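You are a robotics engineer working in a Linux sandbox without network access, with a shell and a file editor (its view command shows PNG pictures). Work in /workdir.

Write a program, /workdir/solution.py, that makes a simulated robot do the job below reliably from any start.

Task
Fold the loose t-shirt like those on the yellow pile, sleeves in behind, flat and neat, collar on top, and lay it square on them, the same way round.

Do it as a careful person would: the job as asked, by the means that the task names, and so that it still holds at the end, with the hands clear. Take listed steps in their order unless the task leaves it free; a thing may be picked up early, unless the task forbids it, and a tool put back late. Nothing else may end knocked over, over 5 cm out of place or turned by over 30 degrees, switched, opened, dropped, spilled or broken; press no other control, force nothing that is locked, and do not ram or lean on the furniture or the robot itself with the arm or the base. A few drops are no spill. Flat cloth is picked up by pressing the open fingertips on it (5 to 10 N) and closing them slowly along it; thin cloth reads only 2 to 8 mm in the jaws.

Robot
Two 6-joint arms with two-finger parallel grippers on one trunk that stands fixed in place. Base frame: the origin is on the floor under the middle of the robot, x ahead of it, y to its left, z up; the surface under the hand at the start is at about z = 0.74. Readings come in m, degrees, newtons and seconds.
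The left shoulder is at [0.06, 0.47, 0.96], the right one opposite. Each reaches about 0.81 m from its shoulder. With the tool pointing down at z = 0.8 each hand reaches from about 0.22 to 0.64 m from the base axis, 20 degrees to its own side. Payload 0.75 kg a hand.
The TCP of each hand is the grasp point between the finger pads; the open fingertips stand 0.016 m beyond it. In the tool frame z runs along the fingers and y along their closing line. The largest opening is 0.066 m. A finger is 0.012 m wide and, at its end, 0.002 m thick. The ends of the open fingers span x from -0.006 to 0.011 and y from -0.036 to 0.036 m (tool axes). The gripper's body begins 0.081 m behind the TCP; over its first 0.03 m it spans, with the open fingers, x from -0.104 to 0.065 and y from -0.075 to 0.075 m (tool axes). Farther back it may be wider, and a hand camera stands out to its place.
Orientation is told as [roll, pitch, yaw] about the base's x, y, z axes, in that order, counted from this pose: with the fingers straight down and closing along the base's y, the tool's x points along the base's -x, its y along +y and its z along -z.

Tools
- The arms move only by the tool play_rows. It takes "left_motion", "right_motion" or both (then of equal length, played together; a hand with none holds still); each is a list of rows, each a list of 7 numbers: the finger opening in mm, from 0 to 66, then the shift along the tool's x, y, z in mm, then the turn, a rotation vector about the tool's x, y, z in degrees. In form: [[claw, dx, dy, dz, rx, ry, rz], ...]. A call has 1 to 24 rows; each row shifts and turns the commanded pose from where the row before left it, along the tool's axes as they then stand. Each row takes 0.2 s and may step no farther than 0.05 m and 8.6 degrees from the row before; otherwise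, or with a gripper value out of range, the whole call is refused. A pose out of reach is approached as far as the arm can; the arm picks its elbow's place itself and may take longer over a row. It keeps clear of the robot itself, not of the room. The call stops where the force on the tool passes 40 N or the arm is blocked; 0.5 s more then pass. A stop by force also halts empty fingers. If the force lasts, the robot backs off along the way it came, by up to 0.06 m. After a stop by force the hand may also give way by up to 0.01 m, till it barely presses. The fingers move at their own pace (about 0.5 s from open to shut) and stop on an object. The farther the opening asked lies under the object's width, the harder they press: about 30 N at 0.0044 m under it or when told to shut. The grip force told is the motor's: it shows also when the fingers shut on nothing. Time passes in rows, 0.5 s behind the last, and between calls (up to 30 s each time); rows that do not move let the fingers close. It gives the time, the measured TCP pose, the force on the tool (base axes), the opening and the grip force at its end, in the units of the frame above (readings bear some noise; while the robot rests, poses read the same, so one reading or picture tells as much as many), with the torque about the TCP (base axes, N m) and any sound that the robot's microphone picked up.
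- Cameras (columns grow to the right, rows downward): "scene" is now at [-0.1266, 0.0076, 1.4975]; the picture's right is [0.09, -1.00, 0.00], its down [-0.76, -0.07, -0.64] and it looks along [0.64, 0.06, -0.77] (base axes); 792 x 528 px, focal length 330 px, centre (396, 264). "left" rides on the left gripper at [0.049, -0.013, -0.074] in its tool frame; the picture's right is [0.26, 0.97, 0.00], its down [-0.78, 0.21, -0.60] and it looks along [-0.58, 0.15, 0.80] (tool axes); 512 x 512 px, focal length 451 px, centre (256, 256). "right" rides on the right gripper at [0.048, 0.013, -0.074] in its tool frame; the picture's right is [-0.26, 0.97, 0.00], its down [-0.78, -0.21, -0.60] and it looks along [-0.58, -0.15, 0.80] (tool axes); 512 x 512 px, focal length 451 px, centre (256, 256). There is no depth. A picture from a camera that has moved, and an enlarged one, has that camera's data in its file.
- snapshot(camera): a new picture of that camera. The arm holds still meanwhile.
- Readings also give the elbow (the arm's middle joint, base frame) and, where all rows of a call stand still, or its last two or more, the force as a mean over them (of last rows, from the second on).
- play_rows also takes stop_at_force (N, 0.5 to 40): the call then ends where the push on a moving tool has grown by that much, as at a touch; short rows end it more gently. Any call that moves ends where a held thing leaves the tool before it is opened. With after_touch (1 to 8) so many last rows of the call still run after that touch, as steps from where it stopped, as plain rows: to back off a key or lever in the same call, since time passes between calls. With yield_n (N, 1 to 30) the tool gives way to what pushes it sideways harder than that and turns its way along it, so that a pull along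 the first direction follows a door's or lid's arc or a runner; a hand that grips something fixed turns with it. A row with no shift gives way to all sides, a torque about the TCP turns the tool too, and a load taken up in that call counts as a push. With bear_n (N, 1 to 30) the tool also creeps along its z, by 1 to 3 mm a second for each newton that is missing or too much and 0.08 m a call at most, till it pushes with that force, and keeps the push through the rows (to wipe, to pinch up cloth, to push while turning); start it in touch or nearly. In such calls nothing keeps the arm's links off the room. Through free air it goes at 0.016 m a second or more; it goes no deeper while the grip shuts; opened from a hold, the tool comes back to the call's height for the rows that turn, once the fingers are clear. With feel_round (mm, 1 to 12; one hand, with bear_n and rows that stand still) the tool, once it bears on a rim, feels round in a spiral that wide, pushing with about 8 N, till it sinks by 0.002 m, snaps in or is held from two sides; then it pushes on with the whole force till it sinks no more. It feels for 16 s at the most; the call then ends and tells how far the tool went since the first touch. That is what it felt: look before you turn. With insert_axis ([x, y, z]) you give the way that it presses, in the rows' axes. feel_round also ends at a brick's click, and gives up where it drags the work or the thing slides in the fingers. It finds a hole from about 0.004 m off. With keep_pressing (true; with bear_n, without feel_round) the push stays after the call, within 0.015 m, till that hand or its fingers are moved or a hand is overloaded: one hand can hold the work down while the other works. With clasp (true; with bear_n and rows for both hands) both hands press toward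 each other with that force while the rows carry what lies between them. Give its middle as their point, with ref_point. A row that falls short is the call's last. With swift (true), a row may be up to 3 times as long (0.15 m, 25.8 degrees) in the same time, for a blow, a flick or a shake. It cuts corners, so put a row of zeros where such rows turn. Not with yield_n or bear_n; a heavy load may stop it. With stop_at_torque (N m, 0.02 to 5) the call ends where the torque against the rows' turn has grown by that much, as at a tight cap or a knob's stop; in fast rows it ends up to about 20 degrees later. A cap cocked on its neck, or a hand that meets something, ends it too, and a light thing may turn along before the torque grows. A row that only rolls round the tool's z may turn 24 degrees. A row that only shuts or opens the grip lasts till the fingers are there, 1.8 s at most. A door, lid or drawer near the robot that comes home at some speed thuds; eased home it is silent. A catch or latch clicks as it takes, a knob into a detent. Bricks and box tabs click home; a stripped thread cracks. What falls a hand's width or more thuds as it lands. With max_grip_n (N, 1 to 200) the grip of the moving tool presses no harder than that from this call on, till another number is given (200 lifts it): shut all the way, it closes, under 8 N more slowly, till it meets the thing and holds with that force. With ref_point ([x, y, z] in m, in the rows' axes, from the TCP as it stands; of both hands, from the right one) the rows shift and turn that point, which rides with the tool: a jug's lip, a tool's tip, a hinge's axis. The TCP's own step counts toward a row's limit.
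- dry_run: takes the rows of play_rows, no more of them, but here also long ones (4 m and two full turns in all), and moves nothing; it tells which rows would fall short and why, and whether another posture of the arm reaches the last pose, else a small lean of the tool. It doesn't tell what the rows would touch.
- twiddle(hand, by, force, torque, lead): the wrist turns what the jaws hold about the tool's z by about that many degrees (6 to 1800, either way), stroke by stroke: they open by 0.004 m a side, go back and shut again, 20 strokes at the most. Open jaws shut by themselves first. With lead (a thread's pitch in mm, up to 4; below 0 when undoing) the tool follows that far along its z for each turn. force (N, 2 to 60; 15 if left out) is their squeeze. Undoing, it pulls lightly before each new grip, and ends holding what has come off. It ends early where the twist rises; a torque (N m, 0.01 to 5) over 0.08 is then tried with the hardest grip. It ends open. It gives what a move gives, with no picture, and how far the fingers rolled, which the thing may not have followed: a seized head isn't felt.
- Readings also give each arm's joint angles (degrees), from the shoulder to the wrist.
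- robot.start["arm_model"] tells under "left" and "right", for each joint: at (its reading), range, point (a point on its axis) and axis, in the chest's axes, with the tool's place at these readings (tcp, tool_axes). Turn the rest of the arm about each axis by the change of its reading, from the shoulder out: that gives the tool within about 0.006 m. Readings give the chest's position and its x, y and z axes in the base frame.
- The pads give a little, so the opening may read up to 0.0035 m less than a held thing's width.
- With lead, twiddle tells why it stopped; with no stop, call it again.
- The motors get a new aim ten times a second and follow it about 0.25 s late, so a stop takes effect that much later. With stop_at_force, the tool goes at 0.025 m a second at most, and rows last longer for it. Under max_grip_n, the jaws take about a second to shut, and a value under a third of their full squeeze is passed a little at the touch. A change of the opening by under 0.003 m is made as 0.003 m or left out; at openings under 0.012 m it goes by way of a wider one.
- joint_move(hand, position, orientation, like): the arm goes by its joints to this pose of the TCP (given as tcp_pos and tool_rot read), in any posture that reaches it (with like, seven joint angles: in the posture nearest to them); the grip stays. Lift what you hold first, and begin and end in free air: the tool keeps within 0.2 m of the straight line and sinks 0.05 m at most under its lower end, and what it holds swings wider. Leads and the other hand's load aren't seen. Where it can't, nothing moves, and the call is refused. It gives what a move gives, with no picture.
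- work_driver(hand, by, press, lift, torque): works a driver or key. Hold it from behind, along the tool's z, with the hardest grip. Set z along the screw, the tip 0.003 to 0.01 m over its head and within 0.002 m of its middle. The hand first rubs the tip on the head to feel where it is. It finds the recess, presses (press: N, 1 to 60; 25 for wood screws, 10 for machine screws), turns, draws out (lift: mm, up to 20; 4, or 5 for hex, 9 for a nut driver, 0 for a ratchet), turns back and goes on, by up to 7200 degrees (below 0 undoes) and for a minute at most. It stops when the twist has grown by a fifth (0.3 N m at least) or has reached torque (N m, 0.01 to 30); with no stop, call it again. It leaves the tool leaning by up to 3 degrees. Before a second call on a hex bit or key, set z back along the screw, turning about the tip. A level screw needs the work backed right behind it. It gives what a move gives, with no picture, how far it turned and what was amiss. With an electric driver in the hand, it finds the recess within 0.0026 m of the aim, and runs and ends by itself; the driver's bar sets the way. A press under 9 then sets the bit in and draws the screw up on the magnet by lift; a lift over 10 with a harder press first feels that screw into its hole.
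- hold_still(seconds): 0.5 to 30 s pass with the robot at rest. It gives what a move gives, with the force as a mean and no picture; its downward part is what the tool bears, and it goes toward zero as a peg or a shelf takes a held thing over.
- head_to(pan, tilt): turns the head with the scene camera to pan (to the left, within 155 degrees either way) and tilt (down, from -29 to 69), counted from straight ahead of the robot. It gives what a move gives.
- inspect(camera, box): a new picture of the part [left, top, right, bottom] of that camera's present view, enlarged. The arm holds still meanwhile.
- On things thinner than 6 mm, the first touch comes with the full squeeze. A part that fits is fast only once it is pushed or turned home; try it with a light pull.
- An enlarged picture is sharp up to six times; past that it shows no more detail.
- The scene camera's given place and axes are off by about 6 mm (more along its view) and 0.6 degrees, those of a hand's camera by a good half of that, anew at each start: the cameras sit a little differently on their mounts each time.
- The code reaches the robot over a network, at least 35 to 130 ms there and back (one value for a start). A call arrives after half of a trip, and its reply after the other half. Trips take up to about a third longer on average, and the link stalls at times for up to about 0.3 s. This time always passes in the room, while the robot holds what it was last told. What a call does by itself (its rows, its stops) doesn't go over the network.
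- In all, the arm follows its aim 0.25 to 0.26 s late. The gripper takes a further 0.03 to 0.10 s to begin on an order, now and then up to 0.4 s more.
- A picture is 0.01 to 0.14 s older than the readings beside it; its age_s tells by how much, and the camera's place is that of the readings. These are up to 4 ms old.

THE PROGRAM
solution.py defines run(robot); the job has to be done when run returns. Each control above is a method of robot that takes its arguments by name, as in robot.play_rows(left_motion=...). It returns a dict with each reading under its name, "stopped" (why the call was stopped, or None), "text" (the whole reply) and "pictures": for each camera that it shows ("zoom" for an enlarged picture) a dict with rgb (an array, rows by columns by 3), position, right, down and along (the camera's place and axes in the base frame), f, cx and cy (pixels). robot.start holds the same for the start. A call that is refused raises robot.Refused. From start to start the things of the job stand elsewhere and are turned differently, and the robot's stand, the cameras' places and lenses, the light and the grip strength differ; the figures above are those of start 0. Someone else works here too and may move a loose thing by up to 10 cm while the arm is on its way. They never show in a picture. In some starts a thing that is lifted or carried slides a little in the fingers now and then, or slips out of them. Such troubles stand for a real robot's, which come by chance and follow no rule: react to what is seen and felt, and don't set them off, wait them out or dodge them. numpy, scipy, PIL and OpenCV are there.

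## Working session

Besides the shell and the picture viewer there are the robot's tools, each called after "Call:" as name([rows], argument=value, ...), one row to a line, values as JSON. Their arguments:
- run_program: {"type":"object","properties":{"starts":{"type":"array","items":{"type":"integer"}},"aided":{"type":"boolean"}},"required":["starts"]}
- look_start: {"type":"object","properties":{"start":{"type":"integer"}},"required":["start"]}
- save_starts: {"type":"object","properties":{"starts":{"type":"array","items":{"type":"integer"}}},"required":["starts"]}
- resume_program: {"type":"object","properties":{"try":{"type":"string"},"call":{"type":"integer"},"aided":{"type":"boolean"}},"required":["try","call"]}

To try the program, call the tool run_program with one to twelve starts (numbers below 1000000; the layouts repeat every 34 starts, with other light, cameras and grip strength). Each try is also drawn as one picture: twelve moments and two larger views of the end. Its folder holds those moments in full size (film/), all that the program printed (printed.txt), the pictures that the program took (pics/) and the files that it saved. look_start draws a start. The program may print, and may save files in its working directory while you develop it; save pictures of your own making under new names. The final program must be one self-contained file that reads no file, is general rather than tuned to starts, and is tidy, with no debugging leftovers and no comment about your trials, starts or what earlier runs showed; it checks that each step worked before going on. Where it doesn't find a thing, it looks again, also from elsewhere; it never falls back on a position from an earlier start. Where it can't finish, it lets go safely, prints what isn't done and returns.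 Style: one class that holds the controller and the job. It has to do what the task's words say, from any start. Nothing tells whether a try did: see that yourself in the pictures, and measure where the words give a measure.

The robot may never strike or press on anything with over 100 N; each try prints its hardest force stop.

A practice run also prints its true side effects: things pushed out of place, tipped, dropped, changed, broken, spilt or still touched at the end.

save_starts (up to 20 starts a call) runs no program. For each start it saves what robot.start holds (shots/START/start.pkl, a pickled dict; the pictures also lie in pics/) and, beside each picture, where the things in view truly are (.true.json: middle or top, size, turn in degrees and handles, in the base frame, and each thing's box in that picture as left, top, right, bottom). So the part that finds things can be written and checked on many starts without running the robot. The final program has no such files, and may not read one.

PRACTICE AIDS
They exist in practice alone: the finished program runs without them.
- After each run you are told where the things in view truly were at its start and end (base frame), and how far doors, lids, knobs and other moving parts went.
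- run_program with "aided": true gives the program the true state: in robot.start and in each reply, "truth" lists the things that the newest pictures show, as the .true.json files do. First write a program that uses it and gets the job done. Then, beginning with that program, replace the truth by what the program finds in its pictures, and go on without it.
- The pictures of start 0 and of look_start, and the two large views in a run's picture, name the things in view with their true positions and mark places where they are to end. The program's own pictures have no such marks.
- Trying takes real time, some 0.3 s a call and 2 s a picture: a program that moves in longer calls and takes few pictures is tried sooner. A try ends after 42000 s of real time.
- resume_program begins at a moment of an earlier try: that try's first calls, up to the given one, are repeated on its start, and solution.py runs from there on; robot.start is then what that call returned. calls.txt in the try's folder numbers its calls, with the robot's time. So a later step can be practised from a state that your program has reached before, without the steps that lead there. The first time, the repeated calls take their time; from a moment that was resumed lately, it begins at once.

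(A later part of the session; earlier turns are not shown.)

View /workdir/view/a.png

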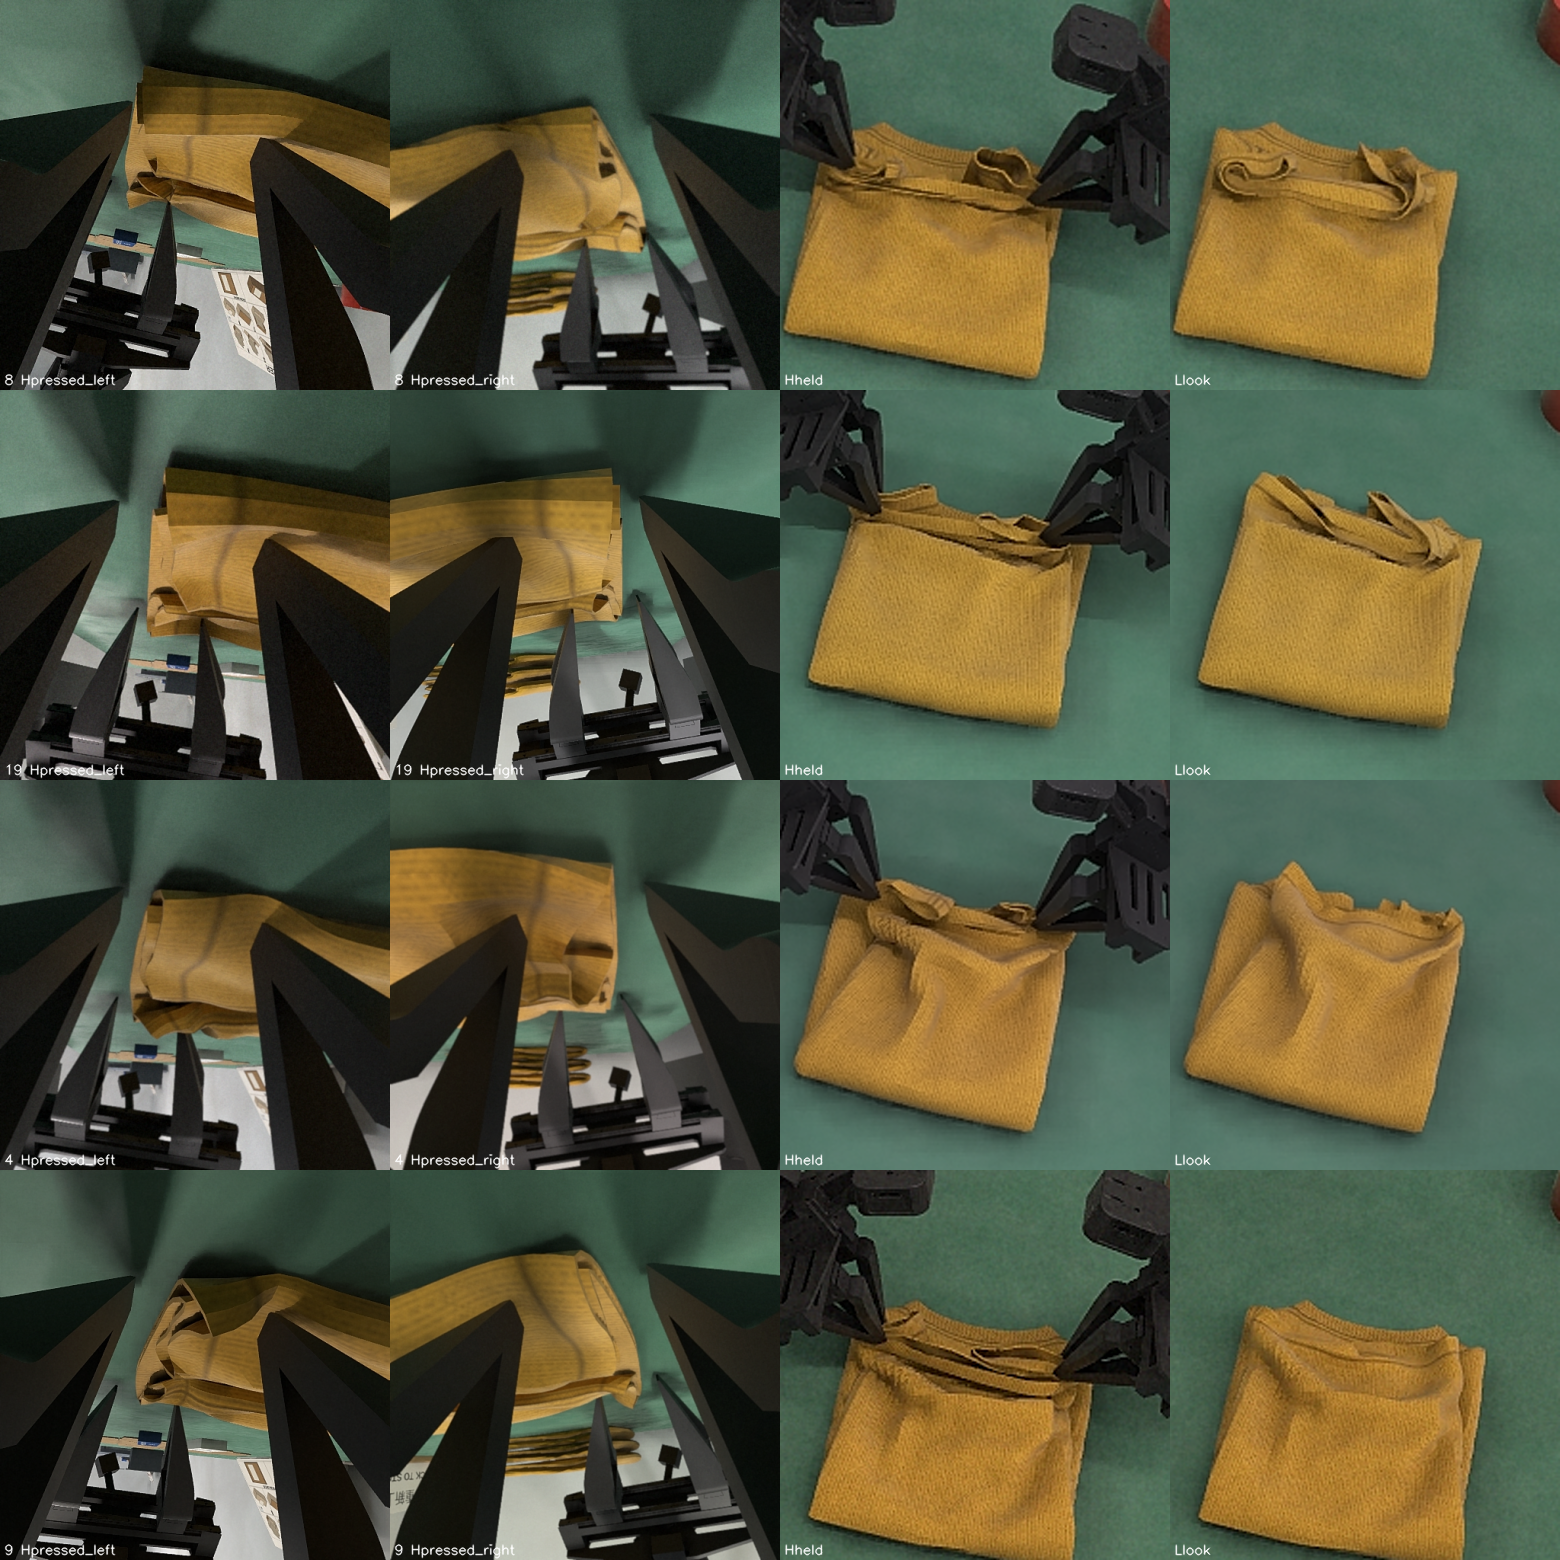

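```bash
cd /workdir/dev; wc -l *.py; cat core.py
```

```text
     3 cat.py
   323 core.py
   308 core10.py
   262 core6.py
   286 core8.py
   295 core9.py
    11 crop.py
    40 devlog.py
    34 devlog8.py
    21 e1.py
     8 e10.py
     6 e11.py
     7 e12.py
    31 e2.py
    44 e3.py
   101 e4.py
    82 e5.py
    11 e6.py
    10 e7.py
    11 e8.py
     9 e9.py
    43 fake.py
    49 fake2.py
    59 fake3.py
    33 geo.py
     4 ids.py
   624 job.py
   641 job10.py
   528 job11.py
   397 job6.py
   468 job7.py
   477 job8.py
   564 job9.py
    15 lib.py
   136 lib2.py
    16 mont.py
    19 rows.py
    32 show.py
    28 t1.py
    13 t10.py
    15 t11.py
    12 t12.py
    23 t13.py
    28 t14.py
    17 t15.py
    31 t16.py
    20 t17.py
    32 t18.py
    10 t19.py
     7 t2.py
    15 t20.py
    15 t21.py
     6 t22.py
    32 t23.py
     8 t24.py
     8 t3.py
    35 t4.py
    18 t5.py
    22 t6.py
    26 t7.py
    13 t8.py
    12 t9.py
   105 vis.py
  6559 total
"""Fold the loose t-shirt and lay it on the pile of folded ones."""
from dataclasses import dataclass
from itertools import permutations

import cv2
import numpy as np
from scipy.optimize import least_squares
from scipy.spatial import cKDTree
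from scipy.spatial.transform import Rotation

HANDS = ("left", "right")
SIDE = {"left": 1, "right": -1}
SHOULDER = {"left": np.array([0.06, 0.47, 0.96]), "right": np.array([0.06, -0.47, 0.96])}
UP = np.array([0.0, 0.0, 1.0])
DOWNWARD = np.diag([-1.0, 1.0, -1.0])   # tool axes with the fingers straight down
TIP = np.array([0.004, 0.0, 0.016])     # the fingertips' middle, in tool axes
TABLE = 0.741


# Geometry. A frame is (x, y, yaw) on the table; in it, u runs along the yaw and v to its left.

def heading(deg):
    return np.array([np.cos(np.radians(deg)), np.sin(np.radians(deg)), 0.0])


def spin(deg):
    c, s, _ = heading(deg)
    return np.array([[c, -s], [s, c]])


def unit(v):
    return v / np.linalg.norm(v)


def flat(p, height=0.0):
    return np.array([p[0], p[1], TABLE + height])


def place(frame, u, v, height=0.0):
    return flat(np.asarray(frame[:2]) + spin(frame[2]) @ [u, v], height)


def local(frame, points):
    return (np.asarray(points)[..., :2] - frame[:2]) @ spin(frame[2])


def curve(points, share):
    """A point of the Bezier curve with these control points."""
    while len(points) > 1:
        points = [a + share * (b - a) for a, b in zip(points, points[1:])]
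    return points[0]


def veer(frame, length, swing):
    """The frame after it has gone sideways, to its left, along an arc."""
    chord = length * np.sinc(swing / 360) * heading(frame[2] + 90 + swing / 2)
    return frame + chord + swing * UP


def first_arc(frame, goal):
    """Length and swing of the first of up to three gentle arcs that take a frame sideways to the goal."""
    count = min(int(np.hypot(*(goal - frame)[:2]) / 0.125) + 1, 3)

    def misfit(x):
        end, cramped = frame, []
        for length, bend in x.reshape(-1, 2):
            end = veer(end, length, 560 * bend * length)
            cramped.append(2 * max(0.18 - place(end, -0.04, -0.225)[0], 0))     # the pushing hand, by the trunk
        return np.r_[(end - goal) * [1, 1, 0.001], cramped, 0.002 * x[1::2], 0.1 * np.diff(x[::2])]

    length, bend = least_squares(misfit, [0.08, 0] * count, bounds=([0, -1] * count, [0.16, 1] * count)).x[:2]
    return length, 560 * bend * length


def turn(axis, deg):
    return Rotation.from_rotvec(unit(np.asarray(axis, float)) * np.radians(deg)).as_matrix()


def twist(a, b):
    """The rotation vector, in a's axes, that takes orientation a to b."""
    return Rotation.from_matrix(a.T @ b).as_rotvec()


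def blend(a, b, share):
    return a @ Rotation.from_rotvec(twist(a, b) * share).as_matrix()


def tool(yaw, lean=0.0):
    """Fingers down, closing across the yaw and leaning so that they point along it."""
    return turn(UP, yaw) @ turn([0, 1, 0], -lean) @ DOWNWARD


def away(hand, point):
    return unit(flat(point) - flat(SHOULDER[hand]))


def reaches(hand, tip, axes):
    wrist = tip - axes @ TIP - 0.2 * axes[:, 2] - SHOULDER[hand]
    out, up = np.hypot(*wrist[:2]), wrist[2]
    if up > 0.156 * out:
        return np.hypot(out, up) < 0.595
    return out < 0.3 or np.hypot(out - 0.302, up - 0.047) < 0.293


def within_reach(hand, tip, axes):
    """The pose, leaned away from the shoulder as far as it takes to reach it, or else drawn in."""
    hinge = np.cross(tip - SHOULDER[hand], UP)
    while not reaches(hand, tip, axes) and -axes[2, 2] > np.cos(np.radians(57)):
        axes = turn(hinge, 1) @ axes
    tries = (tip - back * away(hand, tip) for back in np.arange(0, 0.15, 0.003))
    return next((t for t in tries if reaches(hand, t, axes)), tip), axes


def level(hand, tip, yaw, least=0):
    """Like leaned, but with both fingertips kept at one height."""
    way = np.sign((tip - SHOULDER[hand]) @ heading(yaw))
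    tries = [tool(yaw, way * deg) for deg in range(least, 48)]
    return next((t for t in tries if reaches(hand, tip + 0.014 * away(hand, tip), t)), tries[-1])


# Pictures

def project(pic, points):
    d = np.asarray(points, float) - pic["position"]
    uv = np.stack([d @ pic["right"], d @ pic["down"]], -1) / (d @ pic["along"])[..., None]
    return pic["f"] * uv + [pic["cx"], pic["cy"]]


def ground(pic, uv, z):
    uv = (np.asarray(uv, float) - [pic["cx"], pic["cy"]]) / pic["f"]
    ray = pic["along"] + uv[..., :1] * pic["right"] + uv[..., 1:] * pic["down"]
    return pic["position"] + ray * (z - pic["position"][2]) / np.minimum(ray[..., 2:], -1e-3)


def colours(rgb):
    """Masks of yellow cloth and of the green table."""
    r, g, b = cv2.split(cv2.GaussianBlur(rgb.astype(np.float32), (0, 0), 1.0) + 1)
    yellow = (b < 0.52 * r) & (b < 0.68 * g) & (g > 0.55 * r) & (g < 0.97 * r)
    green = (g > 1.12 * r) & (g > 0.95 * b)
    lit = np.maximum(r, g)
    bright = np.percentile(lit[yellow | green], 70) if (yellow | green).any() else 255
    return yellow & (lit > 0.4 * bright), green & (lit > 0.25 * bright)


def border(pic, z):
    """Points where cloth meets bare table, on the plane at height z."""
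    k = np.ones((3, 3), np.uint8)
    yellow, green = (cv2.morphologyEx(m.astype(np.uint8), cv2.MORPH_OPEN, k, iterations=2)
                     for m in colours(pic["rgb"]))
    v, u = np.nonzero((yellow - cv2.erode(yellow, k)) & cv2.dilate(green, k, iterations=6))
    points = ground(pic, np.stack([u, v], -1), z)[:, :2]
    return points[np.unique(np.round(points / 0.002), axis=0, return_index=True)[1]]


def outlines(pic, without=None, cell=0.002):
    """The silhouettes of the yellow things on the table, the largest first; a known one can be left out."""
    origin = np.array([0.14, -0.5])
    x, y = np.meshgrid(np.arange(origin[0], 0.9, cell), np.arange(origin[1], 0.8, cell))
    uv = project(pic, np.stack([x, y, np.full_like(x, TABLE)], -1)).astype(np.float32)
    mask = cv2.remap(colours(pic["rgb"])[0].astype(np.float32), uv[..., 0], uv[..., 1], cv2.INTER_LINEAR)
    mask = cv2.morphologyEx((mask > 0.5).astype(np.uint8), cv2.MORPH_CLOSE, np.ones((3, 3), np.uint8))
    if without is not None:
        for thickness in (cv2.FILLED, 5):
            cv2.drawContours(mask, [np.round((without - origin) / cell).astype(np.int32)], 0, 0, thickness)
    found = [c[:, 0] * cell + origin for c in cv2.findContours(mask, cv2.RETR_EXTERNAL, cv2.CHAIN_APPROX_NONE)[0]]
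    return sorted((c for c in found if area(c) > 0.015), key=area, reverse=True)


def find_print(pic, centre, z, cell=0.002):
    """The middle of the print on a shirt's front near this place, or None."""
    steps = np.arange(-0.09, 0.09, cell)
    x, y = np.meshgrid(centre[0] + steps, centre[1] + steps)
    uv = project(pic, np.stack([x, y, np.full_like(x, z)], -1)).astype(np.float32)
    rgb = cv2.remap(pic["rgb"], uv[..., 0], uv[..., 1], cv2.INTER_LINEAR)
    yellow, green = colours(rgb)
    if yellow.mean() < 0.3:
        return None
    ink = ~yellow & ~green & (rgb.max(2) > 0.75 * np.median(rgb.max(2)[yellow]))
    ink = cv2.morphologyEx(ink.astype(np.uint8), cv2.MORPH_OPEN, np.ones((3, 3), np.uint8))
    _, _, stats, middles = cv2.connectedComponentsWithStats(ink)
    sizes = stats[1:, cv2.CC_STAT_AREA] * cell ** 2
    if not len(sizes) or not 0.0005 < sizes.max() < 0.006:
        return None
    return centre[:2] + steps[0] + middles[1 + sizes.argmax()] * cell


def area(outline):
    return cv2.contourArea(outline.astype(np.float32))


def centroid(outline):
    m = cv2.moments(outline.astype(np.float32) * 1000)
    return np.array([m["m10"], m["m01"]]) / m["m00"] / 1000


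def distances(points, others):
    return cKDTree(others).query(points)[0]


def measure_shirt(outline):
    """The frame (hem's middle, toward the collar) and the measures of a shirt that lies open."""
    middle = centroid(outline)
    tree = cKDTree(outline - middle)

    def lopsided(yaw):
        mirrored = ((outline[::3] - middle) @ spin(yaw) * [1, -1]) @ spin(yaw).T
        return np.minimum(tree.query(mirrored)[0], 0.03).mean()

    yaw = min(np.arange(0, 180, 2.0), key=lopsided)
    yaw = min(np.arange(yaw - 2, yaw + 2, 0.25), key=lopsided)
    uv = (outline - middle) @ spin(yaw)
    if uv[np.argmax(np.abs(uv[:, 1])), 0] < 0:
        yaw, uv = yaw - 180, -uv
    hem = np.median(uv[(uv[:, 0] < 0) & (np.abs(uv[:, 1]) < 0.1), 0])
    uv = uv - [hem, 0]
    length = uv[:, 0].max()
    half = np.median(np.abs(uv[np.abs(uv[:, 0] / length - 0.28) < 0.18, 1]))
    cuff = np.mean([uv[np.argmax(s * uv[:, 1] + 0.25 * uv[:, 0])] * [1, s] for s in (1, -1)], 0)
    frame = np.r_[middle + spin(yaw) @ [hem, 0], yaw]
    return frame, dict(outline=uv, length=length, half=half, cuff=cuff, lopsided=lopsided(yaw))


def register(model, points, about, span, swing=6.0, tol=0.004):
    """The shift and the turn about a point that lay the model on the points, and the gaps that are left."""
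    tree, seen = cKDTree(model - about), points - about

    def gaps(x):
        return tree.query((seen - x[:2]) @ spin(x[2]))[0]

    def cost(x):
        return np.minimum(gaps(x), 2 * tol).mean()

    grid = np.arange(-span, span + 1e-6, 0.004)
    starts = (np.array([x, y, a]) for x in grid for y in grid for a in np.arange(-swing, swing + 0.1, 6.0))
    best = min(starts, key=lambda x: cost(x) + 0.01 * np.hypot(*x[:2]))
    steps = np.array([[3, 0, 0], [0, 3, 0], [0, 0, 3000], [2, 2, 0], [2, -2, 0]]) / 1000
    for scale in (1, 0.5, 0.25, 0.12):
        for _ in range(10):
            better = min([best, *(best + scale * steps), *(best - scale * steps)], key=cost)
            if better is best:
                break
            best = better
    return best[:2], best[2], gaps(best)


def fit_line(a, b):
    line = np.array([0.0, np.median(b)])
    for tol in (0.03, 0.015, 0.008, 0.004):
        line = np.polyfit(a, b, 1, w=1 / (1 + ((b - np.polyval(line, a)) / tol) ** 2))
    return line


def fit_corners(outline, yaw):
    """Corners (back left, back right, front right, front left) and yaw of a four-sided outline."""
    middle = centroid(outline)
    for _ in range(2):
        uv = (outline - middle) @ spin(yaw)
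        low, high = np.percentile(uv, [4, 96], axis=0)
        n = (2 * uv - low - high) / (high - low)
        sides = [fit_line(*uv[(s * n[:, 1] > 0.3) & (np.abs(n[:, 0]) < 0.78)].T) for s in (1, -1)]
        ends = [fit_line(*uv[(s * n[:, 0] > 0.3) & (np.abs(n[:, 1]) < 0.7)].T[::-1]) for s in (-1, 1)]
        corners = []
        for side, end in ((sides[0], ends[0]), (sides[1], ends[0]), (sides[1], ends[1]), (sides[0], ends[1])):
            u = (end[0] * side[1] + end[1]) / (1 - end[0] * side[0])
            corners.append(middle + spin(yaw) @ [u, np.polyval(side, u)])
        yaw += np.degrees(np.arctan((sides[0][0] + sides[1][0]) / 2))
    return np.array(corners), yaw


def box_gaps(eye, outline, frame, size):
    """How far the outline's points lie outside the silhouette of a box on the table."""
    length, width, height = size
    foot = np.array([place(frame, u * length, v * width)[:2] for u in (-0.5, 0.5) for v in (-0.5, 0.5)])
    top = eye[:2] + (foot - eye[:2]) * (eye[2] - TABLE) / (eye[2] - TABLE - height)
    points = np.vstack([foot, top])
    hull = points[cv2.convexHull(points.astype(np.float32), returnPoints=False)[:, 0]]
    edges = np.roll(hull, -1, 0) - hull
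    normals = edges[:, ::-1] * [1, -1] / np.linalg.norm(edges, axis=1)[:, None]
    return (outline @ normals.T - (hull * normals).sum(1)).max(1)


def fit_box(eye, outline, size=None, about=0.0):
    """The frame, with a yaw about this one, and the size of the box whose silhouette is the outline."""
    middle = centroid(outline)
    guess = np.array([0.19, 0.17, 0.063] if size is None else size)
    trust = 2.0 if size is None else 30.0
    normals = (np.roll(outline, -5, 0) - np.roll(outline, 5, 0))[:, ::-1] * [1, -1]
    normals *= np.sign(((outline - middle) * normals).sum(1, keepdims=True))
    foot = normals @ unit(eye[:2] - middle) > 0.2 * np.linalg.norm(normals, axis=1)
    weights = np.where(foot, 1.0, 0.3)

    def misfit(x):
        return np.r_[(weights * box_gaps(eye, outline, x[:3] * [1, 1, 300], x[3:]))[::2], (x[3:] - guess) * trust]

    fits = [least_squares(misfit, np.r_[middle, yaw / 300, guess], loss="soft_l1", f_scale=0.003)
            for yaw in (-60, -20, 20, 60)]
    best = min(fits, key=lambda fit: fit.cost)
    (x, y, yaw), size = best.x[:3] * [1, 1, 300], best.x[3:]
    if size[0] < size[1]:
        yaw, size = yaw + 90, size[[1, 0, 2]]
    return np.array([x, y, (yaw - about + 45) % 90 - 45 + about]), size


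def mount_error(pic, tip, axes, gap):
    """How far right and down a hand camera sits off its stated place, by where the fingertips show."""
    r, g, b = cv2.split(cv2.GaussianBlur(pic["rgb"].astype(np.float32), (0, 0), 1.2))
    tint = np.maximum(r, g) - np.minimum(r, b)
    corners = np.array([tip + axes @ [0.007, s * gap / 2, 0.0] for s in (-1, 1)])
    offsets = []
    for uv, way in zip(project(pic, corners), ([0.6, -0.8], [-0.6, -0.8])):
        left, top = np.maximum(uv.astype(int) - 45, 0)
        patch = tint[top:top + 90, left:left + 90]
        if not patch.size:
            return None
        low, middle, high = np.percentile(patch, [2, 45, 80])
        finger = (patch < low + 0.4 * (high - low)).astype(np.uint8)
        finger = np.argwhere(cv2.morphologyEx(finger, cv2.MORPH_OPEN, np.ones((3, 3), np.uint8)))[:, ::-1]
        if len(finger) < 50 or middle < low + 0.6 * (high - low):
            return None
        offsets.append(finger[np.argmax(finger @ way)] + [left, top] - uv)
    if np.linalg.norm(offsets[0] - offsets[1]) > 20 or np.abs(offsets).max() > 43:
        return None
    return -np.mean(offsets, 0) * ((tip - pic["position"]) @ pic["along"]) / pic["f"]
```

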